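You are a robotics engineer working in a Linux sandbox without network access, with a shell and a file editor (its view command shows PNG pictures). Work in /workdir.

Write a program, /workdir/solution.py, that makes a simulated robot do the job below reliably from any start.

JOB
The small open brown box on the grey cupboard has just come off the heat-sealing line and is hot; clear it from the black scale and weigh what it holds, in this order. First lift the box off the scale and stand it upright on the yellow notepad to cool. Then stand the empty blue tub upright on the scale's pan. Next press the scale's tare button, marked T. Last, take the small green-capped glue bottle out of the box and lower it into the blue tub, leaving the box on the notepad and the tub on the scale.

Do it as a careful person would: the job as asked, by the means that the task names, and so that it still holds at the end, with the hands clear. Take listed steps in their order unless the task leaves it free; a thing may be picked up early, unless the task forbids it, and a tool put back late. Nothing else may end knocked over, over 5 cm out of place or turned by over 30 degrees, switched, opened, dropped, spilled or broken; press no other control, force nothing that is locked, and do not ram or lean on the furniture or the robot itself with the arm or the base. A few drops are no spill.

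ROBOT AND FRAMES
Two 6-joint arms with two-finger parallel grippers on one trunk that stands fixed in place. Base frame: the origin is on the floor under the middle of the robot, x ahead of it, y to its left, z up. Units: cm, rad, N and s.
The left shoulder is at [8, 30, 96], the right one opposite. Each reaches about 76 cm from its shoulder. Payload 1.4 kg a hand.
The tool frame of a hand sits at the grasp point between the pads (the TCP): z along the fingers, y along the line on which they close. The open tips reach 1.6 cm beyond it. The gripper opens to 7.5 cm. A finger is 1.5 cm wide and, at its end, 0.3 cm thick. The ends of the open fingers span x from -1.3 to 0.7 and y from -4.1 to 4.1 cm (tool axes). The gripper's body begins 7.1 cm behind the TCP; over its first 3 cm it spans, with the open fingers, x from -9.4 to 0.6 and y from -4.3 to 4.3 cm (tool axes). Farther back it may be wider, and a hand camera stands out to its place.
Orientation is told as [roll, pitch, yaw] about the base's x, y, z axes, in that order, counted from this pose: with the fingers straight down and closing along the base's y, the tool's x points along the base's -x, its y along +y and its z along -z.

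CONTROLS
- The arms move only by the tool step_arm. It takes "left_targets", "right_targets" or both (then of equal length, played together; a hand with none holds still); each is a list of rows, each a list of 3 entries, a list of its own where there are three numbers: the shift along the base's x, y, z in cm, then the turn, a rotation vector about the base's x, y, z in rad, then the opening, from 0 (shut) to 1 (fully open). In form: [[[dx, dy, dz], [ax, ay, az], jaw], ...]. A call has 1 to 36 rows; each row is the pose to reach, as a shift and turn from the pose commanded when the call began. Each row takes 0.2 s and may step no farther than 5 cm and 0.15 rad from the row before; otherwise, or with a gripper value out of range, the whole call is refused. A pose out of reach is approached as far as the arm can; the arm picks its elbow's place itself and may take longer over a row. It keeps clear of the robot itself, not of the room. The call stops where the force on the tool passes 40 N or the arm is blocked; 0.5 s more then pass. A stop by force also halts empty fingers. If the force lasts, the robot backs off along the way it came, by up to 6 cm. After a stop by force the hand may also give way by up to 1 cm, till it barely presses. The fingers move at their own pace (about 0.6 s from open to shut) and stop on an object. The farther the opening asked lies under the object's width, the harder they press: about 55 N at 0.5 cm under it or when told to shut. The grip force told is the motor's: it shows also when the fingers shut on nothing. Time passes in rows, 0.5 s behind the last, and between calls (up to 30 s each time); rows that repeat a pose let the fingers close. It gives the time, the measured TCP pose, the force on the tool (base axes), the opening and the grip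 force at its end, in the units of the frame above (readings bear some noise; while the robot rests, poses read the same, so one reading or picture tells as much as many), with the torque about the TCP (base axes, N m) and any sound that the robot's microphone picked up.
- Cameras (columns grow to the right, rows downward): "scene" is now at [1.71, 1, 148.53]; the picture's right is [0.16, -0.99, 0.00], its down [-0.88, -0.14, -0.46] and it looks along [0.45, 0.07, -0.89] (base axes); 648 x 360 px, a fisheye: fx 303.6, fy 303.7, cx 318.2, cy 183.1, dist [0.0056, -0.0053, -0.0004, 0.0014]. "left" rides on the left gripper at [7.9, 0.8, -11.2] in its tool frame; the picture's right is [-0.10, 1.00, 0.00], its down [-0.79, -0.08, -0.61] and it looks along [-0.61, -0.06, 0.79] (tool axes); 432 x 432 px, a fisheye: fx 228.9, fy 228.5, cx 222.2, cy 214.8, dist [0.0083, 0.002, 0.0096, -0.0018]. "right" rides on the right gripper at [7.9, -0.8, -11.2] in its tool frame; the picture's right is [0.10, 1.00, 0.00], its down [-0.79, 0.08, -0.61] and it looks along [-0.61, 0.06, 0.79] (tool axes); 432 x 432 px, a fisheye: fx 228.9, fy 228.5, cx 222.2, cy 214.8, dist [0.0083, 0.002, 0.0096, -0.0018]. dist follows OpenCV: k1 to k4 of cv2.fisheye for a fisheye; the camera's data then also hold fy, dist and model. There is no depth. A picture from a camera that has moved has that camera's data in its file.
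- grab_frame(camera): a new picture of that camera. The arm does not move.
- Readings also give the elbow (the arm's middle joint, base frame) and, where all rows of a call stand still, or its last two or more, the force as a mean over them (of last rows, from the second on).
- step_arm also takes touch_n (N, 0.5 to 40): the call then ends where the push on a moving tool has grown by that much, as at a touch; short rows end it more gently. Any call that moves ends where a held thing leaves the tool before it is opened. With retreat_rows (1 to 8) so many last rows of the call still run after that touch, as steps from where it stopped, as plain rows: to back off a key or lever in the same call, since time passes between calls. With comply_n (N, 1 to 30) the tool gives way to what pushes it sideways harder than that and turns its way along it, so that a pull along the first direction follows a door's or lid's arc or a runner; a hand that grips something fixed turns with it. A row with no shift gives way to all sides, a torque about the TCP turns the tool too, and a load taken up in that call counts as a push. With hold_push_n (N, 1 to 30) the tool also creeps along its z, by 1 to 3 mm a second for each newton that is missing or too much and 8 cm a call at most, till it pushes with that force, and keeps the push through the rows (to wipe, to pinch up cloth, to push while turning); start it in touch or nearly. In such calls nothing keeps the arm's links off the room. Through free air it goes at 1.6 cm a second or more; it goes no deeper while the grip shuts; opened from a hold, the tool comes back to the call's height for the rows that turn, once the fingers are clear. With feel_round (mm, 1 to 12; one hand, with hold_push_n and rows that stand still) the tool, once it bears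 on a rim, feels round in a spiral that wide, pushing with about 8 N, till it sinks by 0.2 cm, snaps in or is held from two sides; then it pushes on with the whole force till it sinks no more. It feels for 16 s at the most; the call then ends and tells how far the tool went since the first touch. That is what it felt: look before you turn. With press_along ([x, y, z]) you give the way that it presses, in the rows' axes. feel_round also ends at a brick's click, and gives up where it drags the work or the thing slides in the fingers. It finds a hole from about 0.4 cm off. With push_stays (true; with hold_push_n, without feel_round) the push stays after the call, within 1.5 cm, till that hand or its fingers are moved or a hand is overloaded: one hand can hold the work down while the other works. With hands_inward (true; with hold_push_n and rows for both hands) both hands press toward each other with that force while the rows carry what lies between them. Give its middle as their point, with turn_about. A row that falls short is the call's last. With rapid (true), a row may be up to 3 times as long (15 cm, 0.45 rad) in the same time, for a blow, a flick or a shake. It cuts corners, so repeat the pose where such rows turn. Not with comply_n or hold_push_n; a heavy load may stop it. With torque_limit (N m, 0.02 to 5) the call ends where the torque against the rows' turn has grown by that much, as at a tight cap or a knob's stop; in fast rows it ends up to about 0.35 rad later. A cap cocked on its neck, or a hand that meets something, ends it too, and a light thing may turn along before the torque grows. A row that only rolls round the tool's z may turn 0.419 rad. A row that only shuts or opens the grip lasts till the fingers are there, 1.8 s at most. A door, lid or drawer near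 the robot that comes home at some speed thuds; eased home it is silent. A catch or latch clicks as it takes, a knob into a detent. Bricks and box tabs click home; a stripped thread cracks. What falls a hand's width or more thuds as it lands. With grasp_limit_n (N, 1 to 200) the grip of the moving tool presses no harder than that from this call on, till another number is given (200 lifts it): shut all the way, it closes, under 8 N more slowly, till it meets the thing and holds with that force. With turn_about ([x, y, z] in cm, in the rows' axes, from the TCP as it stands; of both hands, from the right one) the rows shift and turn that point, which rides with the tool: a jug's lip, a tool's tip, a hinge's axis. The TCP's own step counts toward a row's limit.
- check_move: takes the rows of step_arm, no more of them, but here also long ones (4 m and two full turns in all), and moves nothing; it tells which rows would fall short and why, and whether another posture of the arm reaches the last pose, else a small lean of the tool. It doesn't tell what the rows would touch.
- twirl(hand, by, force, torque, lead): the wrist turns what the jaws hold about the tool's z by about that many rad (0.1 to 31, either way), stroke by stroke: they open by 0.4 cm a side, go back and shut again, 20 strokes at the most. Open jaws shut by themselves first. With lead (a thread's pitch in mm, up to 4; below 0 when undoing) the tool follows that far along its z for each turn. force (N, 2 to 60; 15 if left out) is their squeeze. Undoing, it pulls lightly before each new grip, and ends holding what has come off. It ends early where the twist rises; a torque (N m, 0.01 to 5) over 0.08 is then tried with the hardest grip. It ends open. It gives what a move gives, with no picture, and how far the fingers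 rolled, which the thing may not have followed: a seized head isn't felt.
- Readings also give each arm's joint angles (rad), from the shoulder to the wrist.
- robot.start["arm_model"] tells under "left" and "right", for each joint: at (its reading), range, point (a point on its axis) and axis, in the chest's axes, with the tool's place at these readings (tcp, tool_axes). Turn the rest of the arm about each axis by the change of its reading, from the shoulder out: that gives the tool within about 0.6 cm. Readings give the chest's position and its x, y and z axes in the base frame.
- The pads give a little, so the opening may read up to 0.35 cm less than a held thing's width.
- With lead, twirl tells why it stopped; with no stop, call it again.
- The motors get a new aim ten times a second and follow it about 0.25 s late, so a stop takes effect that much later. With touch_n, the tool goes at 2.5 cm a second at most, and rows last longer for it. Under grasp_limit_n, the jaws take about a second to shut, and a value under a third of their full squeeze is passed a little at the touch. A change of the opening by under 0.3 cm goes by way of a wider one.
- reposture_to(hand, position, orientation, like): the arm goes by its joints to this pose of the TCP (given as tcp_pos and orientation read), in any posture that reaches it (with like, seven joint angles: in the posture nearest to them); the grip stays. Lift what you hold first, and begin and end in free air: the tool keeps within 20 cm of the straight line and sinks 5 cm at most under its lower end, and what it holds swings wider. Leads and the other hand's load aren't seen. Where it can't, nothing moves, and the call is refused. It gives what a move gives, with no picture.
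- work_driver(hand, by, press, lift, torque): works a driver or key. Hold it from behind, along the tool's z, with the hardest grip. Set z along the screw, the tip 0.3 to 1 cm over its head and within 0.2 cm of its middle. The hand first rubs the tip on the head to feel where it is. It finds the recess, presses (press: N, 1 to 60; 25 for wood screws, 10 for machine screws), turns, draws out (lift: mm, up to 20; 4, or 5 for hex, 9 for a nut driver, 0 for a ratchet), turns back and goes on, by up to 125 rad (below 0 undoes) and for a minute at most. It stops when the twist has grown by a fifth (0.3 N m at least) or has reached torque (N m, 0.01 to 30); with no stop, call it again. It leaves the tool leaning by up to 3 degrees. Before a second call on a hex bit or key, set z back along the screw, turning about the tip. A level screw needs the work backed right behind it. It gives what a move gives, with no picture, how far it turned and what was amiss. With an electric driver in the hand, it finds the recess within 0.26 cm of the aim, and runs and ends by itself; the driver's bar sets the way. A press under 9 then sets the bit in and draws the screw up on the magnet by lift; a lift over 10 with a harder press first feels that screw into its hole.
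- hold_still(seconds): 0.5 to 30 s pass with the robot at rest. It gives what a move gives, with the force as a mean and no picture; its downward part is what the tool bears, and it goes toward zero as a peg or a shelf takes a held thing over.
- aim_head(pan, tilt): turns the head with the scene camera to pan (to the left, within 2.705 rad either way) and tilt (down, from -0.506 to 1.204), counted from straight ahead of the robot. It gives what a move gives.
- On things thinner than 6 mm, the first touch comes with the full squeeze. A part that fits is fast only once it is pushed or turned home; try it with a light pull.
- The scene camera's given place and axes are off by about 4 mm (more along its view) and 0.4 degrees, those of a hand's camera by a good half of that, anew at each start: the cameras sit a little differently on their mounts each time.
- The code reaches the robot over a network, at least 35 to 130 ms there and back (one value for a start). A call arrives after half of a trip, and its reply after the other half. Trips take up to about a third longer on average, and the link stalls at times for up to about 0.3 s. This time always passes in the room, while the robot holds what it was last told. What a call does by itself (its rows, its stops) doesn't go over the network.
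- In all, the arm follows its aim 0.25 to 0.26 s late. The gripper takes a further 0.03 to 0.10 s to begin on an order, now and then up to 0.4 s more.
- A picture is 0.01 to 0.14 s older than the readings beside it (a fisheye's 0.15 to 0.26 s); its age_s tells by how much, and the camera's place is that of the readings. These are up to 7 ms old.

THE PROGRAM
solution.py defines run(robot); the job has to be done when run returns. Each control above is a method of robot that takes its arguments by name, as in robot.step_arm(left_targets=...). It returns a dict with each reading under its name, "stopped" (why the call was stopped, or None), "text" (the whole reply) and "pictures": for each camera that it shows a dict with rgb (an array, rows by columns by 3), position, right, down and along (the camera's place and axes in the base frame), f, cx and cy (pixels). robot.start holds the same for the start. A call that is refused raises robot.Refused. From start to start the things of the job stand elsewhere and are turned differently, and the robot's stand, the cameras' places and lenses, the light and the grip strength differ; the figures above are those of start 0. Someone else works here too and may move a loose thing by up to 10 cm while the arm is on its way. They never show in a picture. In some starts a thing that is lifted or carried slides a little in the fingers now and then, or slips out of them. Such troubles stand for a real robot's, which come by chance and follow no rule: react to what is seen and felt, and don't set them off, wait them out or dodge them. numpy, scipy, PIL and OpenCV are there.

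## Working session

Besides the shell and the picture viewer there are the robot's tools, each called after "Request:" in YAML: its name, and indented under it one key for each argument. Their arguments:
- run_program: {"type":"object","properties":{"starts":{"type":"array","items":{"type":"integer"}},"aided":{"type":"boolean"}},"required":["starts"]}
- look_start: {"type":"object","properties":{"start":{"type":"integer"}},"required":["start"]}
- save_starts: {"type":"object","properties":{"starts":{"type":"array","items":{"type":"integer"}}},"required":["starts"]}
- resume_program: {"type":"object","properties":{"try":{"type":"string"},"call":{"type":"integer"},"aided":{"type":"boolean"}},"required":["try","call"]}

Start 0 reads:
t: 0.0
left_tcp_pos: [39.76, 29.95, 88.61]
left_orientation: [0.007, -0.005, -0.009]
left_contact_force: [0.5, -1.0, 0.0]
left_wrist_torque: [-0.01, -0.01, 0.0]
left_finger_gap: 7.5
left_finger_force: 0.2
left_joint angles: [0.005, 0.464, 0.0, 1.627, 1.047, 1.578, -0.003]
left_elbow: [19.66, 29.9, 119.44]
right_tcp_pos: [39.87, -29.96, 88.44]
right_orientation: [0.007, -0.007, 0.002]
right_contact_force: [-1.1, 0.6, -0.1]
right_wrist_torque: [0.02, 0.0, 0.01]
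right_finger_gap: 7.51
right_finger_force: 0.0
right_joint angles: [-0.002, 0.468, 0.0, 1.627, 1.04, 1.564, -0.003]
right_elbow: [19.86, -29.95, 119.71]
chest position: [-0.0, -0.02, 96.0]
chest axes: [[1.0, 0.0, 0.0], [0.0, 1.0, 0.0], [0.0, 0.0, 1.0]]
head pan, tilt: [0.159, 1.096]
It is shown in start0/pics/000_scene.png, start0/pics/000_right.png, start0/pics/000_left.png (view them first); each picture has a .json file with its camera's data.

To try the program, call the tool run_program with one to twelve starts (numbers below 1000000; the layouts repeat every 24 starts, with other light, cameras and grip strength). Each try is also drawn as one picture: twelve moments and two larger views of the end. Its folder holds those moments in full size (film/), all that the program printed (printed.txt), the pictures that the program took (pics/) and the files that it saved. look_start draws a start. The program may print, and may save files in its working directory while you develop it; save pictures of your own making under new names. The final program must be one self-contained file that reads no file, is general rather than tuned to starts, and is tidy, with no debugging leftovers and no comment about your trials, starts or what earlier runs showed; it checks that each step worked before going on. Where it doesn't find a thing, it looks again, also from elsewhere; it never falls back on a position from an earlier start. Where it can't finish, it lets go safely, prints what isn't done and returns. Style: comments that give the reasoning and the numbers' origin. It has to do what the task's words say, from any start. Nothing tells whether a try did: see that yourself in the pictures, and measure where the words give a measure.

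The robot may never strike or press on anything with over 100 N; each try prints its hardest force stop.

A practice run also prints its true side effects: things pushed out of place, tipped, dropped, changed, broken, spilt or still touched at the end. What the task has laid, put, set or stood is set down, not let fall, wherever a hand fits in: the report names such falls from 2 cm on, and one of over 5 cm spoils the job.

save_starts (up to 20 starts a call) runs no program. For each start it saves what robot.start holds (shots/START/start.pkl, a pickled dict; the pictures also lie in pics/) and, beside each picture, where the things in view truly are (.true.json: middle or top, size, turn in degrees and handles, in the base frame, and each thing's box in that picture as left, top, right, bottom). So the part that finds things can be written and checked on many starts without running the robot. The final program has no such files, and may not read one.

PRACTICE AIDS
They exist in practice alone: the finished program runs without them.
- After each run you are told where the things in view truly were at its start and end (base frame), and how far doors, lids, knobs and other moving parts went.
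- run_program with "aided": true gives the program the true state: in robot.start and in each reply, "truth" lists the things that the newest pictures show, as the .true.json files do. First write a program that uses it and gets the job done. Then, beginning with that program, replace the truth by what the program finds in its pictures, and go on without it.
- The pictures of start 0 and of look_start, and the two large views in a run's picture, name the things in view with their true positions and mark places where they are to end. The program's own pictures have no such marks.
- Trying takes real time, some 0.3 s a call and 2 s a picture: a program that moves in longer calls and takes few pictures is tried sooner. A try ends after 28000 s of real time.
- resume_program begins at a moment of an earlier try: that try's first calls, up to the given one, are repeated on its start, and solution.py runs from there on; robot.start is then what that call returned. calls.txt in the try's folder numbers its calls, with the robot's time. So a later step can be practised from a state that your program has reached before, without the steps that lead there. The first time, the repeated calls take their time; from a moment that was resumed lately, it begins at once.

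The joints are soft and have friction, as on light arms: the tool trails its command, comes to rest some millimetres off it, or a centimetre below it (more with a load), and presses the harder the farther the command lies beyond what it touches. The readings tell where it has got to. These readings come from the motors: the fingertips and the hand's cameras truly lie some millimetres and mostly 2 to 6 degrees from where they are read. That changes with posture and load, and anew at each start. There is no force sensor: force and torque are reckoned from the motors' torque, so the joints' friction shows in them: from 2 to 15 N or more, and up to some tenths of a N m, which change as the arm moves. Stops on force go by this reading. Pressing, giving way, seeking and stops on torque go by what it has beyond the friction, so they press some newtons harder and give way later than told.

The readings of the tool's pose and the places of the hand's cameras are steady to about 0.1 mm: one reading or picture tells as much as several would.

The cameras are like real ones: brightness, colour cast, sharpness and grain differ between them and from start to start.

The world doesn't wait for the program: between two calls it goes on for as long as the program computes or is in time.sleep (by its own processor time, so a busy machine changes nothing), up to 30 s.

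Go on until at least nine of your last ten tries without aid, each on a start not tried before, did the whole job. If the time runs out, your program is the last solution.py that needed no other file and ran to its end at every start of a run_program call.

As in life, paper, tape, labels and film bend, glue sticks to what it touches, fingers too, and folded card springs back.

```bash
cd /workdir; ls -laR . | head -50; cat start0/pics/*.json; nproc; python3 -c "import cv2,scipy,numpy,sys;print(cv2.__version__,scipy.__version__,numpy.__version__,sys.version)"; pip list 2>/dev/null
```

```text
.:
total 16
drwxr-xr-x  4 agent agent 4096 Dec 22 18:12 .
drwxr-xr-x 22 root  root  4096 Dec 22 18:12 ..
drwxr-xr-x  2 agent agent 4096 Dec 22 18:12 pics
drwxr-xr-x  3 agent agent 4096 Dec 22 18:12 start0

./pics:
total 8
drwxr-xr-x 2 agent agent 4096 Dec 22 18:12 .
drwxr-xr-x 4 agent agent 4096 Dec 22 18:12 ..

./start0:
total 12
drwxr-xr-x 3 agent agent 4096 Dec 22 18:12 .
drwxr-xr-x 4 agent agent 4096 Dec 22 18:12 ..
drwxr-xr-x 2 agent agent 4096 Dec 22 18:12 pics

./start0/pics:
total 780
drwxr-xr-x 2 agent agent   4096 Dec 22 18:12 .
drwxr-xr-x 3 agent agent   4096 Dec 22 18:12 ..
-rw-r--r-- 1 agent agent    268 Jan  1  1970 000_left.json
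-rw-r--r-- 1 agent agent 238030 Jan  1  1970 000_left.png
-rw-r--r-- 1 agent agent    267 Jan  1  1970 000_right.json
-rw-r--r-- 1 agent agent 221393 Jan  1  1970 000_right.png
-rw-r--r-- 1 agent agent    270 Jan  1  1970 000_scene.json
-rw-r--r-- 1 agent agent 311178 Jan  1  1970 000_scene.png
{"position": [31.71, 30.8, 99.73], "right": [0.1055, 0.9944, 0.0064], "down": [0.7834, -0.087, 0.6154], "along": [0.6125, -0.0599, -0.7882], "f": 228.9, "cx": 222.2, "cy": 214.8, "fy": 228.5, "dist": [0.0083, 0.002, 0.0096, -0.0018], "model": "fisheye", "age_s": 0.19}{"position": [31.88, -30.82, 99.65], "right": [-0.1003, 0.995, 0.005], "down": [0.7824, 0.0758, 0.6181], "along": [0.6147, 0.066, -0.786], "f": 228.9, "cx": 222.2, "cy": 214.8, "fy": 228.5, "dist": [0.0083, 0.002, 0.0096, -0.0018], "model": "fisheye", "age_s": 0.208}{"position": [1.71, 1.0, 148.53], "right": [0.1576, -0.9875, 0.0], "down": [-0.8782, -0.1402, -0.4572], "along": [0.4515, 0.0721, -0.8894], "f": 303.6, "cx": 318.2, "cy": 183.1, "fy": 303.7, "dist": [0.0056, -0.0053, -0.0004, 0.0014], "model": "fisheye", "age_s": 0.215}2
4.12.0 1.16.1 2.3.5 3.13.15 (main, Aug  5 2026, 12:25:43) [GCC 15.3.0]
```

View /workdir/start0/pics/000_scene.png

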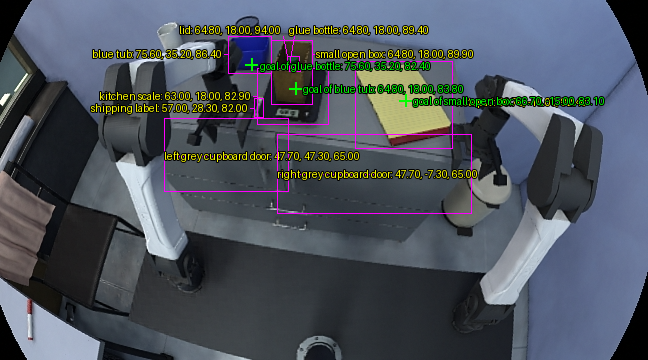

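View /workdir/start0/pics/000_right.png

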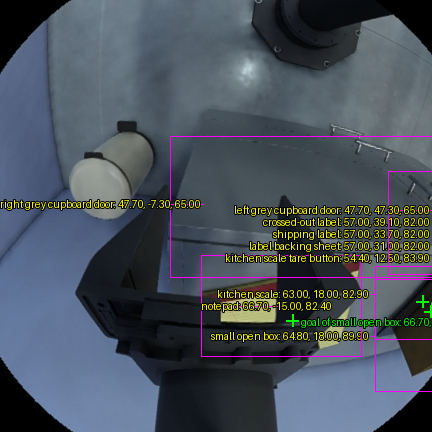

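View /workdir/start0/pics/000_left.png

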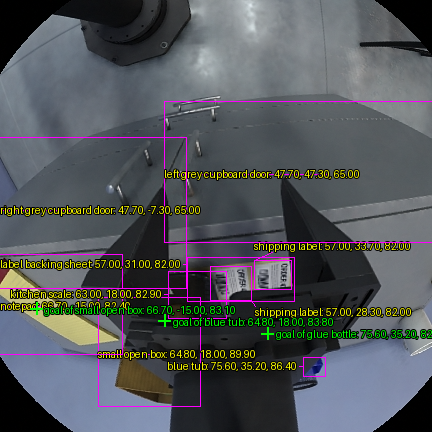

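Request:
save_starts:
  starts: [0,1,2,3,4,5,6,7,8,9,10,11]

```text
shots/0: start.pkl, pics/000_scene.true.json, pics/000_right.true.json, pics/000_left.true.json
shots/1: start.pkl, pics/000_scene.true.json, pics/000_right.true.json, pics/000_left.true.json
shots/2: start.pkl, pics/000_scene.true.json, pics/000_right.true.json, pics/000_left.true.json
shots/3: start.pkl, pics/000_scene.true.json, pics/000_right.true.json, pics/000_left.true.json
shots/4: start.pkl, pics/000_scene.true.json, pics/000_right.true.json, pics/000_left.true.json
shots/5: start.pkl, pics/000_scene.true.json, pics/000_right.true.json, pics/000_left.true.json
shots/6: start.pkl, pics/000_scene.true.json, pics/000_right.true.json, pics/000_left.true.json
shots/7: start.pkl, pics/000_scene.true.json, pics/000_right.true.json, pics/000_left.true.json
shots/8: start.pkl, pics/000_scene.true.json, pics/000_right.true.json, pics/000_left.true.json
shots/9: start.pkl, pics/000_scene.true.json, pics/000_right.true.json, pics/000_left.true.json
shots/10: start.pkl, pics/000_scene.true.json, pics/000_right.true.json, pics/000_left.true.json
shots/11: start.pkl, pics/000_scene.true.json, pics/000_right.true.json, pics/000_left.true.json
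```

Request:
look_start:
  start: 1

```text
t: 0.0
left_tcp_pos: [39.39, 30.04, 88.74]
left_orientation: [-0.003, 0.016, -0.002]
left_contact_force: [0.4, -0.4, 0.4]
left_wrist_torque: [0.0, 0.0, -0.01]
left_finger_gap: 7.51
left_finger_force: 0.0
left_joint angles: [-0.002, 0.466, 0.0, 1.62, 1.072, 1.567, -0.005]
left_elbow: [19.74, 30.0, 119.63]
right_tcp_pos: [39.89, -30.23, 88.4]
right_orientation: [-0.007, -0.008, 0.002]
right_contact_force: [0.3, -0.3, -0.1]
right_wrist_torque: [0.0, 0.03, -0.01]
right_finger_gap: 7.51
right_finger_force: 0.0
right_joint angles: [-0.003, 0.468, 0.0, 1.628, 1.038, 1.578, -0.005]
right_elbow: [19.91, -29.97, 119.75]
chest position: [-0.0, 0.01, 95.99]
chest axes: [[1.0, 0.0, 0.0], [0.0, 1.0, 0.0], [0.0, 0.0, 1.0]]
head pan, tilt: [-0.082, 1.07]
pictures: runs/002_start1/pics/000_scene.png, runs/002_start1/pics/000_right.png, runs/002_start1/pics/000_left.png
```

Request:
save_starts:
  starts: [12,13,14,15,16,17,18,19,20,21,22,23]

```text
shots/12: start.pkl, pics/000_scene.true.json, pics/000_right.true.json, pics/000_left.true.json
shots/13: start.pkl, pics/000_scene.true.json, pics/000_right.true.json, pics/000_left.true.json
shots/14: start.pkl, pics/000_scene.true.json, pics/000_right.true.json, pics/000_left.true.json
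shots/15: start.pkl, pics/000_scene.true.json, pics/000_right.true.json, pics/000_left.true.json
shots/16: start.pkl, pics/000_scene.true.json, pics/000_right.true.json, pics/000_left.true.json
shots/17: start.pkl, pics/000_scene.true.json, pics/000_right.true.json, pics/000_left.true.json
shots/18: start.pkl, pics/000_scene.true.json, pics/000_right.true.json, pics/000_left.true.json
shots/19: start.pkl, pics/000_scene.true.json, pics/000_right.true.json, pics/000_left.true.json
shots/20: start.pkl, pics/000_scene.true.json, pics/000_right.true.json, pics/000_left.true.json
shots/21: start.pkl, pics/000_scene.true.json, pics/000_right.true.json, pics/000_left.true.json
shots/22: start.pkl, pics/000_scene.true.json, pics/000_right.true.json, pics/000_left.true.json
shots/23: start.pkl, pics/000_scene.true.json, pics/000_right.true.json, pics/000_left.true.json
```

```bash
cd /workdir; ls -R shots/0; for c in scene right left; do cat shots/0/pics/000_$c.true.json; echo; done; python3 -c "
import pickle
d=pickle.load(open('shots/0/start.pkl','rb'))
for k,v in d.items():
    if k=='pictures':
        for c,p in v.items(): print(c,{a:(b if a!='rgb' else b.shape) for a,b in p.items()})
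    else: print(k,repr(v))
"
```

```text
shots/0:
pics
start.pkl

shots/0/pics:
000_left.json
000_left.png
000_left.true.json
000_right.json
000_right.png
000_right.true.json
000_scene.json
000_scene.png
000_scene.true.json
{"time_s": 0.0, "things": [{"name": "small open box", "centre": [64.8, 18.0, 89.9], "size": [13.0, 8.2, 12.2], "yaw": 0.0, "tilt": 0, "foot_top_z": [83.8, 96.0], "box": [271, 40, 312, 104]}, {"name": "notepad", "centre": [66.7, -15.0, 82.4], "size": [21.0, 29.7, 0.8], "yaw": 114.0, "tilt": 0, "foot_top_z": [82.0, 82.8], "box": [355, 61, 452, 148]}, {"name": "blue tub", "centre": [75.6, 35.2, 86.4], "size": [13.0, 7.8, 8.8], "yaw": 95.0, "tilt": 0, "foot_top_z": [82.0, 90.8], "box": [228, 36, 271, 73]}, {"name": "kitchen scale pan", "top": [64.8, 18.0, 83.8], "size": [14.6, 14.0], "yaw": -90.0}, {"name": "kitchen scale tare button", "centre": [54.4, 12.5, 83.9], "handles": [[54.4, 12.5, 84.1]], "moves": "slides", "axis": [0.0, 0.0, -1.0], "now": -0.0, "shut_open": [0.0, 0.2]}, {"name": "glue bottle", "centre": [64.8, 18.0, 89.4], "size": [3.2, 3.2, 10.6], "yaw": 0.0, "tilt": 0, "foot_top_z": [84.1, 94.7], "box": [289, 65, 300, 71]}, {"name": "blue tray", "top": [75.6, 35.2, 82.4], "size": [11.2, 6.0], "yaw": 95.0}, {"name": "label backing sheet", "centre": [57.0, 31.0, 82.0], "size": [8.0, 23.0, 0.0], "yaw": 0.0, "tilt": 0, "foot_top_z": [82.0, 82.0]}, {"name": "shipping label", "centre": [57.0, 28.3, 82.0], "size": [7.0, 4.5, 0.0], "yaw": 0.0, "tilt": 0, "foot_top_z": [82.0, 82.1], "box": [254, 98, 263, 117]}, {"name": "shipping label", "centre": [57.0, 33.7, 82.0], "size": [7.0, 4.5, 0.0], "yaw": 0.0, "tilt": 0, "foot_top_z": [82.0, 82.1]}, {"name": "crossed-out label", "centre": [57.0, 39.1, 82.0], "size": [7.0, 4.5, 0.0], "yaw": 0.0, "tilt": 0, "foot_top_z":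 [82.0, 82.1]}, {"name": "kitchen scale", "centre": [63.0, 18.0, 82.9], "size": [17.0, 22.0, 1.8], "yaw": -90.0, "tilt": 0, "foot_top_z": [82.0, 83.8], "box": [257, 68, 328, 124]}, {"name": "lid", "centre": [64.8, 18.0, 94.0], "size": [2.7, 2.7, 2.2], "yaw": 0.0, "tilt": 0, "foot_top_z": [92.9, 95.1], "box": [287, 56, 299, 67]}, {"name": "left grey cupboard door", "centre": [47.7, 47.3, 65.0], "handles": [[43.0, 24.7, 69.0]], "moves": "turns", "axis": [0.0, 0.0, -1.0], "pivot": [46.8, 74.8, 65.0], "now": 0.0, "shut_open": [0.0, 108.0], "box": [164, 118, 288, 191]}, {"name": "right grey cupboard door", "centre": [47.7, -7.3, 65.0], "handles": [[43.0, 15.3, 69.0]], "moves": "turns", "axis": [0.0, 0.0, 1.0], "pivot": [46.8, -34.9, 65.0], "now": 0.0, "shut_open": [0.0, 108.0], "box": [277, 134, 471, 213]}]}
{"time_s": 0.0, "things": [{"name": "small open box", "centre": [64.8, 18.0, 89.9], "size": [13.0, 8.2, 12.2], "yaw": 0.0, "tilt": 0, "foot_top_z": [83.8, 96.0], "box": [375, 279, 485, 391]}, {"name": "notepad", "centre": [66.7, -15.0, 82.4], "size": [21.0, 29.7, 0.8], "yaw": 114.0, "tilt": 0, "foot_top_z": [82.0, 82.8], "box": [201, 255, 361, 356]}, {"name": "blue tub", "centre": [75.6, 35.2, 86.4], "size": [13.0, 7.8, 8.8], "yaw": 95.0, "tilt": 0, "foot_top_z": [82.0, 90.8]}, {"name": "kitchen scale pan", "top": [64.8, 18.0, 83.8], "size": [14.6, 14.0], "yaw": -90.0}, {"name": "kitchen scale tare button", "centre": [54.4, 12.5, 83.9], "handles": [[54.4, 12.5, 84.1]], "moves": "slides", "axis": [0.0, 0.0, -1.0], "now": -0.0, "shut_open": [0.0, 0.2], "box": [433, 281, 441, 289]}, {"name": "glue bottle", "centre": [64.8, 18.0, 89.4], "size": [3.2, 3.2, 10.6], "yaw": 0.0, "tilt": 0, "foot_top_z": [84.1, 94.7]}, {"name": "blue tray", "top": [75.6, 35.2, 82.4], "size": [11.2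, 6.0], "yaw": 95.0}, {"name": "label backing sheet", "centre": [57.0, 31.0, 82.0], "size": [8.0, 23.0, 0.0], "yaw": 0.0, "tilt": 0, "foot_top_z": [82.0, 82.0], "box": [456, 264, 487, 293]}, {"name": "shipping label", "centre": [57.0, 28.3, 82.0], "size": [7.0, 4.5, 0.0], "yaw": 0.0, "tilt": 0, "foot_top_z": [82.0, 82.1]}, {"name": "shipping label", "centre": [57.0, 33.7, 82.0], "size": [7.0, 4.5, 0.0], "yaw": 0.0, "tilt": 0, "foot_top_z": [82.0, 82.1], "box": [458, 269, 479, 290]}, {"name": "crossed-out label", "centre": [57.0, 39.1, 82.0], "size": [7.0, 4.5, 0.0], "yaw": 0.0, "tilt": 0, "foot_top_z": [82.0, 82.1], "box": [463, 268, 486, 290]}, {"name": "kitchen scale", "centre": [63.0, 18.0, 82.9], "size": [17.0, 22.0, 1.8], "yaw": -90.0, "tilt": 0, "foot_top_z": [82.0, 83.8], "box": [375, 266, 471, 339]}, {"name": "lid", "centre": [64.8, 18.0, 94.0], "size": [2.7, 2.7, 2.2], "yaw": 0.0, "tilt": 0, "foot_top_z": [92.9, 95.1]}, {"name": "left grey cupboard door", "centre": [47.7, 47.3, 65.0], "handles": [[43.0, 24.7, 69.0]], "moves": "turns", "axis": [0.0, 0.0, -1.0], "pivot": [46.8, 74.8, 65.0], "now": 0.0, "shut_open": [0.0, 108.0], "box": [388, 171, 489, 274]}, {"name": "right grey cupboard door", "centre": [47.7, -7.3, 65.0], "handles": [[43.0, 15.3, 69.0]], "moves": "turns", "axis": [0.0, 0.0, 1.0], "pivot": [46.8, -34.9, 65.0], "now": 0.0, "shut_open": [0.0, 108.0], "box": [170, 136, 469, 277]}]}
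{"time_s": 0.0, "things": [{"name": "small open box", "centre": [64.8, 18.0, 89.9], "size": [13.0, 8.2, 12.2], "yaw": 0.0, "tilt": 0, "foot_top_z": [83.8, 96.0], "box": [98, 297, 200, 406]}, {"name": "notepad", "centre": [66.7, -15.0, 82.4], "size": [21.0, 29.7, 0.8], "yaw": 114.0, "tilt": 0, "foot_top_z": [82.0, 82.8], "box": [-15, 254, 122, 354]}, {"name": "blue tub", "centre": [75.6, 35.2, 86.4], "size": [13.0, 7.8, 8.8], "yaw": 95.0, "tilt": 0, "foot_top_z": [82.0, 90.8], "box": [303, 357, 325, 376]}, {"name": "kitchen scale pan", "top": [64.8, 18.0, 83.8], "size": [14.6, 14.0], "yaw": -90.0}, {"name": "kitchen scale tare button", "centre": [54.4, 12.5, 83.9], "handles": [[54.4, 12.5, 84.1]], "moves": "slides", "axis": [0.0, 0.0, -1.0], "now": -0.0, "shut_open": [0.0, 0.2]}, {"name": "glue bottle", "centre": [64.8, 18.0, 89.4], "size": [3.2, 3.2, 10.6], "yaw": 0.0, "tilt": 0, "foot_top_z": [84.1, 94.7]}, {"name": "blue tray", "top": [75.6, 35.2, 82.4], "size": [11.2, 6.0], "yaw": 95.0}, {"name": "label backing sheet", "centre": [57.0, 31.0, 82.0], "size": [8.0, 23.0, 0.0], "yaw": 0.0, "tilt": 0, "foot_top_z": [82.0, 82.0], "box": [187, 257, 294, 301]}, {"name": "shipping label", "centre": [57.0, 28.3, 82.0], "size": [7.0, 4.5, 0.0], "yaw": 0.0, "tilt": 0, "foot_top_z": [82.0, 82.1], "box": [210, 266, 251, 300]}, {"name": "shipping label", "centre": [57.0, 33.7, 82.0], "size": [7.0, 4.5, 0.0], "yaw": 0.0, "tilt": 0, "foot_top_z": [82.0, 82.1], "box": [254, 260, 291, 289]}, {"name": "crossed-out label", "centre": [57.0, 39.1, 82.0], "size": [7.0, 4.5, 0.0], "yaw": 0.0, "tilt": 0, "foot_top_z": [82.0, 82.1]}, {"name": "kitchen scale", "centre": [63.0, 18.0, 82.9], "size": [17.0, 22.0, 1.8], "yaw": -90.0, "tilt": 0, "foot_top_z": [82.0, 83.8], "box": [168, 271, 226, 318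]}, {"name": "lid", "centre": [64.8, 18.0, 94.0], "size": [2.7, 2.7, 2.2], "yaw": 0.0, "tilt": 0, "foot_top_z": [92.9, 95.1]}, {"name": "left grey cupboard door", "centre": [47.7, 47.3, 65.0], "handles": [[43.0, 24.7, 69.0]], "moves": "turns", "axis": [0.0, 0.0, -1.0], "pivot": [46.8, 74.8, 65.0], "now": 0.0, "shut_open": [0.0, 108.0], "box": [164, 101, 489, 242]}, {"name": "right grey cupboard door", "centre": [47.7, -7.3, 65.0], "handles": [[43.0, 15.3, 69.0]], "moves": "turns", "axis": [0.0, 0.0, 1.0], "pivot": [46.8, -34.9, 65.0], "now": 0.0, "shut_open": [0.0, 108.0], "box": [-42, 137, 186, 288]}]}
stopped None
text 't: 0.0\nleft_tcp_pos: [39.76, 29.95, 88.61]\nleft_orientation: [0.007, -0.005, -0.009]\nleft_contact_force: [0.5, -1.0, 0.0]\nleft_wrist_torque: [-0.01, -0.01, 0.0]\nleft_finger_gap: 7.5\nleft_finger_force: 0.2\nleft_joint angles: [0.005, 0.464, 0.0, 1.627, 1.047, 1.578, -0.003]\nleft_elbow: [19.66, 29.9, 119.44]\nright_tcp_pos: [39.87, -29.96, 88.44]\nright_orientation: [0.007, -0.007, 0.002]\nright_contact_force: [-1.1, 0.6, -0.1]\nright_wrist_torque: [0.02, 0.0, 0.01]\nright_finger_gap: 7.51\nright_finger_force: 0.0\nright_joint angles: [-0.002, 0.468, 0.0, 1.627, 1.04, 1.564, -0.003]\nright_elbow: [19.86, -29.95, 119.71]\nchest position: [-0.0, -0.02, 96.0]\nchest axes: [[1.0, 0.0, 0.0], [0.0, 1.0, 0.0], [0.0, 0.0, 1.0]]\nhead pan, tilt: [0.159, 1.096]'
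t 0.0
left_tcp_pos [39.76, 29.95, 88.61]
left_orientation [0.007, -0.005, -0.009]
left_contact_force [0.5, -1.0, 0.0]
left_wrist_torque [-0.01, -0.01, 0.0]
left_finger_gap 7.5
left_finger_force 0.2
left_joint angles [0.005, 0.464, 0.0, 1.627, 1.047, 1.578, -0.003]
left_elbow [19.66, 29.9, 119.44]
right_tcp_pos [39.87, -29.96, 88.44]
right_orientation [0.007, -0.007, 0.002]
right_contact_force [-1.1, 0.6, -0.1]
right_wrist_torque [0.02, 0.0, 0.01]
right_finger_gap 7.51
right_finger_force 0.0
right_joint angles [-0.002, 0.468, 0.0, 1.627, 1.04, 1.564, -0.003]
right_elbow [19.86, -29.95, 119.71]
chest position [-0.0, -0.02, 96.0]
chest axes [[1.0, 0.0, 0.0], [0.0, 1.0, 0.0], [0.0, 0.0, 1.0]]
head pan, tilt [0.159, 1.096]
scene {'position': array([  1.71,   1.  , 148.53]), 'right': array([ 0.1576, -0.9875,  0.    ]), 'down': array([-0.8782, -0.1402, -0.4572]), 'along': array([ 0.4515,  0.0721, -0.8894]), 'f': 303.6, 'cx': 318.2, 'cy': 183.1, 'fy': 303.7, 'dist': array([ 0.0056, -0.0053, -0.0004,  0.0014]), 'model': 'fisheye', 'age_s': 0.215, 'rgb': (360, 648, 3)}
right {'position': array([ 31.88, -30.82,  99.65]), 'right': array([-0.1003,  0.995 ,  0.005 ]), 'down': array([0.7824, 0.0758, 0.6181]), 'along': array([ 0.6147,  0.066 , -0.786 ]), 'f': 228.9, 'cx': 222.2, 'cy': 214.8, 'fy': 228.5, 'dist': array([ 0.0083,  0.002 ,  0.0096, -0.0018]), 'model': 'fisheye', 'age_s': 0.208, 'rgb': (432, 432, 3)}
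left {'position': array([31.71, 30.8 , 99.73]), 'right': array([0.1055, 0.9944, 0.0064]), 'down': array([ 0.7834, -0.087 ,  0.6154]), 'along': array([ 0.6125, -0.0599, -0.7882]), 'f': 228.9, 'cx': 222.2, 'cy': 214.8, 'fy': 228.5, 'dist': array([ 0.0083,  0.002 ,  0.0096, -0.0018]), 'model': 'fisheye', 'age_s': 0.19, 'rgb': (432, 432, 3)}
arm_model {'left': {'at': [0.00506, 0.46408, 0.0, 1.62647, 1.0465, 1.57778, -0.00367], 'range': [[-2.58309, 3.01942], [-1.53589, 2.05949], [0.0, 0.0], [0.03491, 3.05433], [-1.53589, 1.53589], [0.03491, 3.10669], [-2.05949, 2.05949]], 'point': [[6.0, 30.0, -4.09], [8.0, 29.99, 0.0], [8.0, 29.99, 0.0], [19.82, 29.93, 23.61], [44.06, 29.81, 16.65], [48.05, 29.79, 9.27], [44.11, 29.83, 5.72]], 'axis': [[0.0, 0.0, -1.0], [0.005, 1.0, 0.0], [0.0, 0.0, 0.0], [0.005, 1.0, 0.0], [0.005, 1.0, 0.0], [1.0, -0.005, 0.0047], [-0.0047, -0.007, 1.0]], 'slides': [False, False, False, False, False, False, False], 'tcp': [39.77, 29.96, -7.4], 'tool_axes': [[-1.0, 0.0088, -0.0046], [0.0087, 0.9999, 0.007], [0.0047, 0.007, -1.0]]}, 'right': {'at': [-0.00122, 0.46757, 0.0, 1.62734, 1.03969, 1.56399, -0.00367], 'range': [[-2.58309, 3.01942], [-1.53589, 2.05949], [0.0, 0.0], [0.03491, 3.05433], [-1.53589, 1.53589], [0.03491, 3.10669], [-2.05949, 2.05949]], 'point': [[6.0, -30.0, -4.09], [8.0, -30.0, 0.0], [8.0, -30.0, 0.0], [19.9, -30.01, 23.57], [44.11, -30.05, 16.5], [48.12, -30.05, 9.13], [44.19, -30.02, 5.57]], 'axis': [[0.0, 0.0, 1.0], [0.0013, 1.0, 0.0], [0.0, 0.0, 0.0], [0.0013, 1.0, 0.0], [0.0013, 1.0, 0.0], [-1.0, 0.0013, -0.007], [0.007, 0.0067, -1.0]], 'slides': [False, False, False, False, False, False, False], 'tcp': [39.88, -29.95, -7.56], 'tool_axes': [[-1.0, -0.0024, -0.0071], [-0.0025, 1.0, 0.0067], [0.007, 0.0067, -1.0]]}}
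```

```bash
cd /workdir; mkdir -p dev; cat > dev/tab.py <<'E'
import json,pickle,numpy as np,cv2
ims=[]
for s in range(24):
    T={}
    for c in ['scene','left','right']:
        for t in json.load(open(f'shots/{s}/pics/000_{c}.true.json'))['things']:
            T.setdefault(t['name'],t)
    d=pickle.load(open(f'shots/{s}/start.pkl','rb'))
    print(s, d['head pan, tilt'], d['left_tcp_pos'],d['chest position'])
    for n,t in T.items():
        if 'label' in n and 'backing' not in n or 'right grey' in n: continue
        print('   ',n,t.get('centre',t.get('top')),t.get('size'),t.get('yaw'))
    im=d['pictures']['scene']['rgb'][:,:,::-1].copy()
    cv2.putText(im,str(s),(5,20),0,0.7,(0,255,255),2)
    ims.append(im)
for k in range(4):
    cv2.imwrite(f'dev/m{k}.png',np.vstack([np.hstack(ims[k*6+2*i:k*6+2*i+2]) for i in range(3)]))
E
python3 dev/tab.py
```

```text
0 [0.159, 1.096] [39.76, 29.95, 88.61] [-0.0, -0.02, 96.0]
    small open box [64.8, 18.0, 89.9] [13.0, 8.2, 12.2] 0.0
    notepad [66.7, -15.0, 82.4] [21.0, 29.7, 0.8] 114.0
    blue tub [75.6, 35.2, 86.4] [13.0, 7.8, 8.8] 95.0
    kitchen scale pan [64.8, 18.0, 83.8] [14.6, 14.0] -90.0
    kitchen scale tare button [54.4, 12.5, 83.9] None None
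    glue bottle [64.8, 18.0, 89.4] [3.2, 3.2, 10.6] 0.0
    blue tray [75.6, 35.2, 82.4] [11.2, 6.0] 95.0
    label backing sheet [57.0, 31.0, 82.0] [8.0, 23.0, 0.0] 0.0
    kitchen scale [63.0, 18.0, 82.9] [17.0, 22.0, 1.8] -90.0
    lid [64.8, 18.0, 94.0] [2.7, 2.7, 2.2] 0.0
    left grey cupboard door [47.7, 47.3, 65.0] None None
1 [-0.082, 1.07] [39.39, 30.04, 88.74] [-0.0, 0.01, 95.99]
    small open box [64.8, 11.5, 89.9] [13.0, 8.2, 12.2] 0.0
    notepad [65.1, -25.2, 82.4] [21.0, 29.7, 0.8] 103.0
    blue tub [69.1, 40.1, 86.4] [13.0, 7.8, 8.8] -142.0
    kitchen scale pan [64.8, 11.5, 83.8] [14.6, 14.0] -90.0
    kitchen scale tare button [54.4, 6.0, 83.9] None None
    glue bottle [64.8, 11.5, 89.4] [3.2, 3.2, 10.6] 0.0
    blue tray [69.1, 40.1, 82.4] [11.2, 6.0] -142.0
    label backing sheet [57.0, 26.0, 82.0] [8.0, 23.0, 0.0] 0.0
    left grey cupboard door [47.7, 42.3, 65.0] None None
    kitchen scale [63.0, 11.5, 82.9] [17.0, 22.0, 1.8] -90.0
    lid [64.8, 11.5, 94.0] [2.7, 2.7, 2.2] 0.0
    sponge [64.5, 65.8, 83.6] None None
2 [-0.182, 0.728] [39.74, 29.95, 88.53] [-0.01, -0.03, 95.99]
    small open box [64.8, 23.8, 89.9] [13.0, 8.2, 12.2] 0.0
    notepad [68.1, -11.5, 82.4] [21.0, 29.7, 0.8] 179.0
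    blue tub [72.1, 42.2, 86.4] [13.0, 7.8, 8.8] -89.0
    kitchen scale pan [64.8, 23.8, 83.8] [14.6, 14.0] -90.0
    kitchen scale tare button [54.4, 18.3, 83.9] None None
    glue bottle [64.8, 23.8, 89.4] [3.2, 3.2, 10.6] 0.0
    label backing sheet [57.0, 36.0, 82.0] [8.0, 23.0, 0.0] 0.0
    kitchen scale [63.0, 23.8, 82.9] [17.0, 22.0, 1.8] -90.0
    lid [64.8, 23.8, 94.0] [2.7, 2.7, 2.2] 0.0
    left grey cupboard door [47.7, 52.3, 65.0] None None
3 [-0.073, 0.648] [39.77, 29.81, 88.58] [0.02, 0.0, 96.0]
    small open box [69.8, 18.6, 89.9] [13.0, 8.2, 12.2] 0.0
    notepad [73.2, -12.7, 82.4] [21.0, 29.7, 0.8] 12.0
    blue tub [75.3, 41.0, 86.4] [13.0, 7.8, 8.8] -29.0
    kitchen scale pan [69.8, 18.6, 83.8] [14.6, 14.0] -90.0
    kitchen scale tare button [59.4, 13.1, 83.9] None None
    glue bottle [69.8, 18.6, 89.4] [3.2, 3.2, 10.6] 0.0
    label backing sheet [62.0, 36.0, 82.0] [8.0, 23.0, 0.0] 0.0
    kitchen scale [68.0, 18.6, 82.9] [17.0, 22.0, 1.8] -90.0
    lid [69.8, 18.6, 94.0] [2.7, 2.7, 2.2] 0.0
    left grey cupboard door [52.7, 52.3, 65.0] None None
4 [-0.124, 0.759] [39.44, 30.15, 88.65] [-0.01, -0.01, 96.0]
    small open box [64.8, -4.1, 89.9] [13.0, 8.2, 12.2] 0.0
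    notepad [62.4, -34.3, 82.4] [21.0, 29.7, 0.8] 44.0
    blue tub [74.3, 27.1, 86.4] [13.0, 7.8, 8.8] 70.0
    kitchen scale pan [64.8, -4.1, 83.8] [14.6, 14.0] -90.0
    kitchen scale tare button [54.4, -9.6, 83.9] None None
    glue bottle [64.8, -4.1, 89.4] [3.2, 3.2, 10.6] 0.0
    blue tray [74.3, 27.1, 82.4] [11.2, 6.0] 70.0
    left grey cupboard door [47.7, 27.3, 65.0] None None
    label backing sheet [57.0, 11.0, 82.0] [8.0, 23.0, 0.0] 0.0
    sponge [64.5, 50.8, 83.6] None None
    kitchen scale [63.0, -4.1, 82.9] [17.0, 22.0, 1.8] -90.0
5 [-0.07, 0.792] [39.76, 30.28, 88.71] [-0.01, -0.0, 96.02]
    small open box [64.8, 13.4, 89.9] [13.0, 8.2, 12.2] 0.0
    notepad [62.9, -12.6, 82.4] [21.0, 29.7, 0.8] 96.0
    blue tub [68.8, 36.1, 86.4] [13.0, 7.8, 8.8] -72.0
    kitchen scale pan [64.8, 13.4, 83.8] [14.6, 14.0] -90.0
    kitchen scale tare button [54.4, 7.9, 83.9] None None
    glue bottle [64.8, 13.4, 89.4] [3.2, 3.2, 10.6] 0.0
    blue tray [68.8, 36.1, 82.4] [11.2, 6.0] -72.0
    label backing sheet [57.0, 31.0, 82.0] [8.0, 23.0, 0.0] 0.0
    kitchen scale [63.0, 13.4, 82.9] [17.0, 22.0, 1.8] -90.0
    left grey cupboard door [47.7, 47.3, 65.0] None None
    lid [64.8, 13.4, 94.0] [2.7, 2.7, 2.2] 0.0
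6 [-0.382, 0.944] [39.83, 30.03, 88.51] [-0.0, -0.0, 96.01]
    small open box [64.8, -3.3, 89.9] [13.0, 8.2, 12.2] 0.0
    notepad [79.0, -28.1, 82.4] [21.0, 29.7, 0.8] 91.0
    blue tub [71.8, 27.1, 86.4] [13.0, 7.8, 8.8] 66.0
    kitchen scale pan [64.8, -3.3, 83.8] [14.6, 14.0] -90.0
    kitchen scale tare button [54.4, -8.8, 83.9] None None
    glue bottle [64.8, -3.3, 89.4] [3.2, 3.2, 10.6] 0.0
    blue tray [71.8, 27.1, 82.4] [11.2, 6.0] 66.0
    left grey cupboard door [47.7, 27.3, 65.0] None None
    label backing sheet [57.0, 11.0, 82.0] [8.0, 23.0, 0.0] 0.0
    sponge [64.5, 50.8, 83.6] None None
    kitchen scale [63.0, -3.3, 82.9] [17.0, 22.0, 1.8] -90.0
7 [-0.072, 1.004] [39.77, 29.73, 88.61] [-0.0, 0.01, 96.0]
    small open box [64.8, 12.6, 89.9] [13.0, 8.2, 12.2] 0.0
    notepad [64.3, -19.5, 82.4] [21.0, 29.7, 0.8] 13.0
    blue tub [74.7, 39.6, 86.4] [13.0, 7.8, 8.8] -108.0
    kitchen scale pan [64.8, 12.6, 83.8] [14.6, 14.0] -90.0
    kitchen scale tare button [54.4, 7.1, 83.9] None None
    glue bottle [64.8, 12.6, 89.4] [3.2, 3.2, 10.6] 0.0
    label backing sheet [57.0, 26.0, 82.0] [8.0, 23.0, 0.0] 0.0
    left grey cupboard door [47.7, 42.3, 65.0] None None
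    kitchen scale [63.0, 12.6, 82.9] [17.0, 22.0, 1.8] -90.0
    lid [64.8, 12.6, 94.0] [2.7, 2.7, 2.2] 0.0
    sponge [64.5, 65.8, 83.6] None None
8 [-0.086, 0.764] [39.33, 30.06, 89.05] [0.01, -0.0, 96.01]
    small open box [64.8, 14.1, 89.9] [13.0, 8.2, 12.2] 0.0
    notepad [65.5, -19.0, 82.4] [21.0, 29.7, 0.8] 1.0
    blue tub [72.6, 37.2, 86.4] [13.0, 7.8, 8.8] 140.0
    kitchen scale pan [64.8, 14.1, 83.8] [14.6, 14.0] -90.0
    kitchen scale tare button [54.4, 8.6, 83.9] None None
    glue bottle [64.8, 14.1, 89.4] [3.2, 3.2, 10.6] 0.0
    blue tray [72.6, 37.2, 82.4] [11.2, 6.0] 140.0
    label backing sheet [57.0, 26.0, 82.0] [8.0, 23.0, 0.0] 0.0
    left grey cupboard door [47.7, 42.3, 65.0] None None
    kitchen scale [63.0, 14.1, 82.9] [17.0, 22.0, 1.8] -90.0
    lid [64.8, 14.1, 94.0] [2.7, 2.7, 2.2] 0.0
    sponge [64.5, 65.8, 83.6] None None
9 [0.209, 0.969] [39.35, 30.0, 89.24] [0.03, -0.0, 96.01]
    small open box [64.8, 18.3, 89.9] [13.0, 8.2, 12.2] 0.0
    notepad [71.8, -8.6, 82.4] [21.0, 29.7, 0.8] -109.0
    blue tub [67.3, 41.6, 86.4] [13.0, 7.8, 8.8] 113.0
    kitchen scale pan [64.8, 18.3, 83.8] [14.6, 14.0] -90.0
    kitchen scale tare button [54.4, 12.8, 83.9] None None
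    glue bottle [64.8, 18.3, 89.4] [3.2, 3.2, 10.6] 0.0
    blue tray [67.3, 41.6, 82.4] [11.2, 6.0] 113.0
    label backing sheet [57.0, 36.0, 82.0] [8.0, 23.0, 0.0] 0.0
    kitchen scale [63.0, 18.3, 82.9] [17.0, 22.0, 1.8] -90.0
    lid [64.8, 18.3, 94.0] [2.7, 2.7, 2.2] 0.0
    left grey cupboard door [47.7, 52.3, 65.0] None None
10 [0.265, 0.627] [39.41, 29.99, 89.01] [-0.0, -0.0, 96.0]
    small open box [64.8, 12.7, 89.9] [13.0, 8.2, 12.2] 0.0
    notepad [74.1, -10.6, 82.4] [21.0, 29.7, 0.8] -84.0
    blue tub [72.8, 40.7, 86.4] [13.0, 7.8, 8.8] -138.0
    kitchen scale pan [64.8, 12.7, 83.8] [14.6, 14.0] -90.0
    kitchen scale tare button [54.4, 7.2, 83.9] None None
    glue bottle [64.8, 12.7, 89.4] [3.2, 3.2, 10.6] 0.0
    label backing sheet [57.0, 31.0, 82.0] [8.0, 23.0, 0.0] 0.0
    kitchen scale [63.0, 12.7, 82.9] [17.0, 22.0, 1.8] -90.0
    left grey cupboard door [47.7, 47.3, 65.0] None None
    lid [64.8, 12.7, 93.9] [2.7, 2.7, 2.2] 0.0
11 [0.372, 0.422] [39.36, 30.02, 89.17] [-0.0, 0.0, 96.02]
    small open box [64.8, 14.7, 89.9] [13.0, 8.2, 12.2] 0.0
    notepad [76.5, -10.8, 82.4] [21.0, 29.7, 0.8] -96.0
    blue tub [68.8, 43.9, 86.4] [13.0, 7.8, 8.8] -7.0
    kitchen scale pan [64.8, 14.7, 83.8] [14.6, 14.0] -90.0
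    kitchen scale tare button [54.4, 9.2, 83.9] None None
    glue bottle [64.8, 14.7, 89.4] [3.2, 3.2, 10.6] 0.0
    blue tray [68.8, 43.9, 82.4] [11.2, 6.0] -7.0
    label backing sheet [57.0, 31.0, 82.0] [8.0, 23.0, 0.0] 0.0
    kitchen scale [63.0, 14.7, 82.9] [17.0, 22.0, 1.8] -90.0
    lid [64.8, 14.7, 94.0] [2.7, 2.7, 2.2] 0.0
    left grey cupboard door [47.7, 47.3, 65.0] None None
12 [-0.047, 0.398] [39.71, 30.02, 88.33] [0.02, -0.0, 96.01]
    small open box [64.8, 17.3, 89.9] [13.0, 8.2, 12.2] 0.0
    notepad [65.8, -18.6, 82.4] [21.0, 29.7, 0.8] 2.0
    blue tub [72.9, 43.4, 86.4] [13.0, 7.8, 8.8] 110.0
    kitchen scale pan [64.8, 17.3, 83.8] [14.6, 14.0] -90.0
    kitchen scale tare button [54.4, 11.8, 83.9] None None
    glue bottle [64.8, 17.3, 89.4] [3.2, 3.2, 10.6] 0.0
    label backing sheet [57.0, 31.0, 82.0] [8.0, 23.0, 0.0] 0.0
    kitchen scale [63.0, 17.3, 82.9] [17.0, 22.0, 1.8] -90.0
    lid [64.8, 17.3, 94.0] [2.7, 2.7, 2.2] 0.0
    left grey cupboard door [47.7, 47.3, 65.0] None None
13 [-0.206, 1.049] [39.76, 30.08, 88.59] [0.0, -0.0, 96.01]
    small open box [64.8, 10.7, 89.9] [13.0, 8.2, 12.2] 0.0
    notepad [75.5, -17.5, 82.4] [21.0, 29.7, 0.8] -13.0
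    blue tub [75.2, 32.6, 86.4] [13.0, 7.8, 8.8] 96.0
    kitchen scale pan [64.8, 10.7, 83.8] [14.6, 14.0] -90.0
    kitchen scale tare button [54.4, 5.2, 83.9] None None
    glue bottle [64.8, 10.7, 89.4] [3.2, 3.2, 10.6] 0.0
    blue tray [75.2, 32.6, 82.4] [11.2, 6.0] 96.0
    label backing sheet [57.0, 26.0, 82.0] [8.0, 23.0, 0.0] 0.0
    left grey cupboard door [47.7, 42.3, 65.0] None None
    kitchen scale [63.0, 10.7, 82.9] [17.0, 22.0, 1.8] -90.0
    lid [64.8, 10.7, 94.0] [2.7, 2.7, 2.2] 0.0
    sponge [64.5, 65.8, 83.6] None None
14 [-0.024, 0.815] [39.64, 30.24, 88.55] [0.01, 0.01, 96.0]
    small open box [64.8, 17.5, 89.9] [13.0, 8.2, 12.2] 0.0
    notepad [64.8, -7.9, 82.4] [21.0, 29.7, 0.8] 108.0
    blue tub [73.8, 45.7, 86.4] [13.0, 7.8, 8.8] -123.0
    kitchen scale pan [64.8, 17.5, 83.8] [14.6, 14.0] -90.0
    kitchen scale tare button [54.4, 12.0, 83.9] None None
    glue bottle [64.8, 17.5, 89.4] [3.2, 3.2, 10.6] 0.0
    label backing sheet [57.0, 31.0, 82.0] [8.0, 23.0, 0.0] 0.0
    kitchen scale [63.0, 17.5, 82.9] [17.0, 22.0, 1.8] -90.0
    lid [64.8, 17.5, 94.0] [2.7, 2.7, 2.2] 0.0
    left grey cupboard door [47.7, 47.3, 65.0] None None
15 [-0.08, 1.011] [39.32, 30.31, 89.09] [-0.0, 0.0, 96.0]
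    small open box [64.8, -2.0, 89.9] [13.0, 8.2, 12.2] 0.0
    notepad [68.7, -35.7, 82.4] [21.0, 29.7, 0.8] 86.0
    blue tub [73.9, 31.2, 86.4] [13.0, 7.8, 8.8] -70.0
    kitchen scale pan [64.8, -2.0, 83.8] [14.6, 14.0] -90.0
    kitchen scale tare button [54.4, -7.5, 83.9] None None
    glue bottle [64.8, -2.0, 89.4] [3.2, 3.2, 10.6] 0.0
    blue tray [73.9, 31.2, 82.4] [11.2, 6.0] -70.0
    left grey cupboard door [47.7, 27.3, 65.0] None None
    label backing sheet [57.0, 11.0, 82.0] [8.0, 23.0, 0.0] 0.0
    sponge [64.5, 50.8, 83.6] None None
    kitchen scale [63.0, -2.0, 82.9] [17.0, 22.0, 1.8] -90.0
16 [-0.435, 0.686] [39.73, 30.07, 88.57] [0.01, -0.01, 96.0]
    small open box [64.8, -1.1, 89.9] [13.0, 8.2, 12.2] 0.0
    notepad [62.0, -24.6, 82.4] [21.0, 29.7, 0.8] 101.0
    blue tub [74.5, 28.6, 86.4] [13.0, 7.8, 8.8] 100.0
    kitchen scale pan [64.8, -1.1, 83.8] [14.6, 14.0] -90.0
    kitchen scale tare button [54.4, -6.6, 83.9] None None
    glue bottle [64.8, -1.1, 89.4] [3.2, 3.2, 10.6] 0.0
    blue tray [74.5, 28.6, 82.4] [11.2, 6.0] 100.0
    left grey cupboard door [47.7, 27.3, 65.0] None None
    label backing sheet [57.0, 11.0, 82.0] [8.0, 23.0, 0.0] 0.0
    sponge [64.5, 50.8, 83.6] None None
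    kitchen scale [63.0, -1.1, 82.9] [17.0, 22.0, 1.8] -90.0
    lid [64.8, -1.1, 94.0] [2.7, 2.7, 2.2] 0.0
17 [0.26, 0.586] [39.86, 29.82, 88.56] [-0.01, -0.02, 96.01]
    small open box [64.8, 13.6, 89.9] [13.0, 8.2, 12.2] 0.0
    notepad [71.5, -21.9, 82.4] [21.0, 29.7, 0.8] -1.0
    blue tub [68.3, 37.0, 86.4] [13.0, 7.8, 8.8] -133.0
    kitchen scale pan [64.8, 13.6, 83.8] [14.6, 14.0] -90.0
    kitchen scale tare button [54.4, 8.1, 83.9] None None
    glue bottle [64.8, 13.6, 89.4] [3.2, 3.2, 10.6] 0.0
    blue tray [68.3, 37.0, 82.4] [11.2, 6.0] -133.0
    label backing sheet [57.0, 26.0, 82.0] [8.0, 23.0, 0.0] 0.0
    left grey cupboard door [47.7, 42.3, 65.0] None None
    kitchen scale [63.0, 13.6, 82.9] [17.0, 22.0, 1.8] -90.0
    lid [64.8, 13.6, 94.0] [2.7, 2.7, 2.2] 0.0
    sponge [64.5, 65.8, 83.6] None None
18 [0.37, 0.728] [39.8, 30.08, 88.56] [-0.01, -0.0, 96.0]
    small open box [64.8, 12.1, 89.9] [13.0, 8.2, 12.2] 0.0
    notepad [76.0, -16.8, 82.4] [21.0, 29.7, 0.8] 66.0
    blue tub [66.0, 32.9, 86.4] [13.0, 7.8, 8.8] 96.0
    kitchen scale pan [64.8, 12.1, 83.8] [14.6, 14.0] -90.0
    kitchen scale tare button [54.4, 6.6, 83.9] None None
    glue bottle [64.8, 12.1, 89.4] [3.2, 3.2, 10.6] 0.0
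    blue tray [66.0, 32.9, 82.4] [11.2, 6.0] 96.0
    label backing sheet [57.0, 26.0, 82.0] [8.0, 23.0, 0.0] 0.0
    left grey cupboard door [47.7, 42.3, 65.0] None None
    kitchen scale [63.0, 12.1, 82.9] [17.0, 22.0, 1.8] -90.0
    lid [64.8, 12.1, 94.0] [2.7, 2.7, 2.2] 0.0
    sponge [64.5, 65.8, 83.6] None None
19 [-0.106, 0.923] [39.77, 30.06, 88.56] [-0.01, -0.0, 96.01]
    small open box [64.8, 16.9, 89.9] [13.0, 8.2, 12.2] 0.0
    notepad [58.6, -17.7, 82.4] [21.0, 29.7, 0.8] -169.0
    blue tub [73.4, 36.1, 86.4] [13.0, 7.8, 8.8] 3.0
    kitchen scale pan [64.8, 16.9, 83.8] [14.6, 14.0] -90.0
    kitchen scale tare button [54.4, 11.4, 83.9] None None
    glue bottle [64.8, 16.9, 89.4] [3.2, 3.2, 10.6] 0.0
    label backing sheet [57.0, 31.0, 82.0] [8.0, 23.0, 0.0] 0.0
    kitchen scale [63.0, 16.9, 82.9] [17.0, 22.0, 1.8] -90.0
    lid [64.8, 16.9, 94.0] [2.7, 2.7, 2.2] 0.0
    left grey cupboard door [47.7, 47.3, 65.0] None None
20 [-0.29, 0.44] [39.92, 30.05, 88.53] [-0.01, 0.0, 96.01]
    small open box [64.8, 12.8, 89.9] [13.0, 8.2, 12.2] 0.0
    notepad [68.8, -13.6, 82.4] [21.0, 29.7, 0.8] -82.0
    blue tub [71.8, 35.4, 86.4] [13.0, 7.8, 8.8] 119.0
    kitchen scale pan [64.8, 12.8, 83.8] [14.6, 14.0] -90.0
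    kitchen scale tare button [54.4, 7.3, 83.9] None None
    glue bottle [64.8, 12.8, 89.4] [3.2, 3.2, 10.6] 0.0
    blue tray [71.8, 35.4, 82.4] [11.2, 6.0] 119.0
    label backing sheet [57.0, 26.0, 82.0] [8.0, 23.0, 0.0] 0.0
    left grey cupboard door [47.7, 42.3, 65.0] None None
    kitchen scale [63.0, 12.8, 82.9] [17.0, 22.0, 1.8] -90.0
    lid [64.8, 12.8, 94.0] [2.7, 2.7, 2.2] 0.0
    sponge [64.5, 65.8, 83.6] None None
21 [0.133, 1.037] [39.72, 29.8, 88.58] [-0.01, -0.01, 96.0]
    small open box [64.8, 15.9, 89.9] [13.0, 8.2, 12.2] 0.0
    notepad [75.4, -6.7, 82.4] [21.0, 29.7, 0.8] 94.0
    blue tub [74.3, 36.9, 86.4] [13.0, 7.8, 8.8] 44.0
    kitchen scale pan [64.8, 15.9, 83.8] [14.6, 14.0] -90.0
    kitchen scale tare button [54.4, 10.4, 83.9] None None
    glue bottle [64.8, 15.9, 89.4] [3.2, 3.2, 10.6] 0.0
    label backing sheet [57.0, 31.0, 82.0] [8.0, 23.0, 0.0] 0.0
    kitchen scale [63.0, 15.9, 82.9] [17.0, 22.0, 1.8] -90.0
    lid [64.8, 15.9, 94.0] [2.7, 2.7, 2.2] 0.0
    left grey cupboard door [47.7, 47.3, 65.0] None None
22 [0.08, 0.492] [39.75, 30.13, 88.59] [-0.02, 0.01, 96.0]
    small open box [64.8, 3.7, 89.9] [13.0, 8.2, 12.2] 0.0
    notepad [72.4, -31.0, 82.4] [21.0, 29.7, 0.8] -152.0
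    blue tub [73.4, 38.4, 86.4] [13.0, 7.8, 8.8] -116.0
    kitchen scale pan [64.8, 3.7, 83.8] [14.6, 14.0] -90.0
    kitchen scale tare button [54.4, -1.8, 83.9] None None
    glue bottle [64.8, 3.7, 89.4] [3.2, 3.2, 10.6] 0.0
    blue tray [73.4, 38.4, 82.4] [11.2, 6.0] -116.0
    label backing sheet [57.0, 21.0, 82.0] [8.0, 23.0, 0.0] 0.0
    left grey cupboard door [47.7, 37.3, 65.0] None None
    kitchen scale [63.0, 3.7, 82.9] [17.0, 22.0, 1.8] -90.0
    lid [64.8, 3.7, 94.0] [2.7, 2.7, 2.2] 0.0
23 [0.283, 0.833] [39.77, 30.1, 88.42] [-0.0, 0.02, 96.01]
    small open box [64.8, 16.3, 89.9] [13.0, 8.2, 12.2] 0.0
    notepad [65.8, -21.1, 82.4] [21.0, 29.7, 0.8] 129.0
    blue tub [68.3, 40.2, 86.4] [13.0, 7.8, 8.8] 134.0
    kitchen scale pan [64.8, 16.3, 83.8] [14.6, 14.0] -90.0
    kitchen scale tare button [54.4, 10.8, 83.9] None None
    glue bottle [64.8, 16.3, 89.4] [3.2, 3.2, 10.6] 0.0
    blue tray [68.3, 40.2, 82.4] [11.2, 6.0] 134.0
    label backing sheet [57.0, 31.0, 82.0] [8.0, 23.0, 0.0] 0.0
    kitchen scale [63.0, 16.3, 82.9] [17.0, 22.0, 1.8] -90.0
    lid [64.8, 16.3, 94.0] [2.7, 2.7, 2.2] 0.0
    left grey cupboard door [47.7, 47.3, 65.0] None None
```

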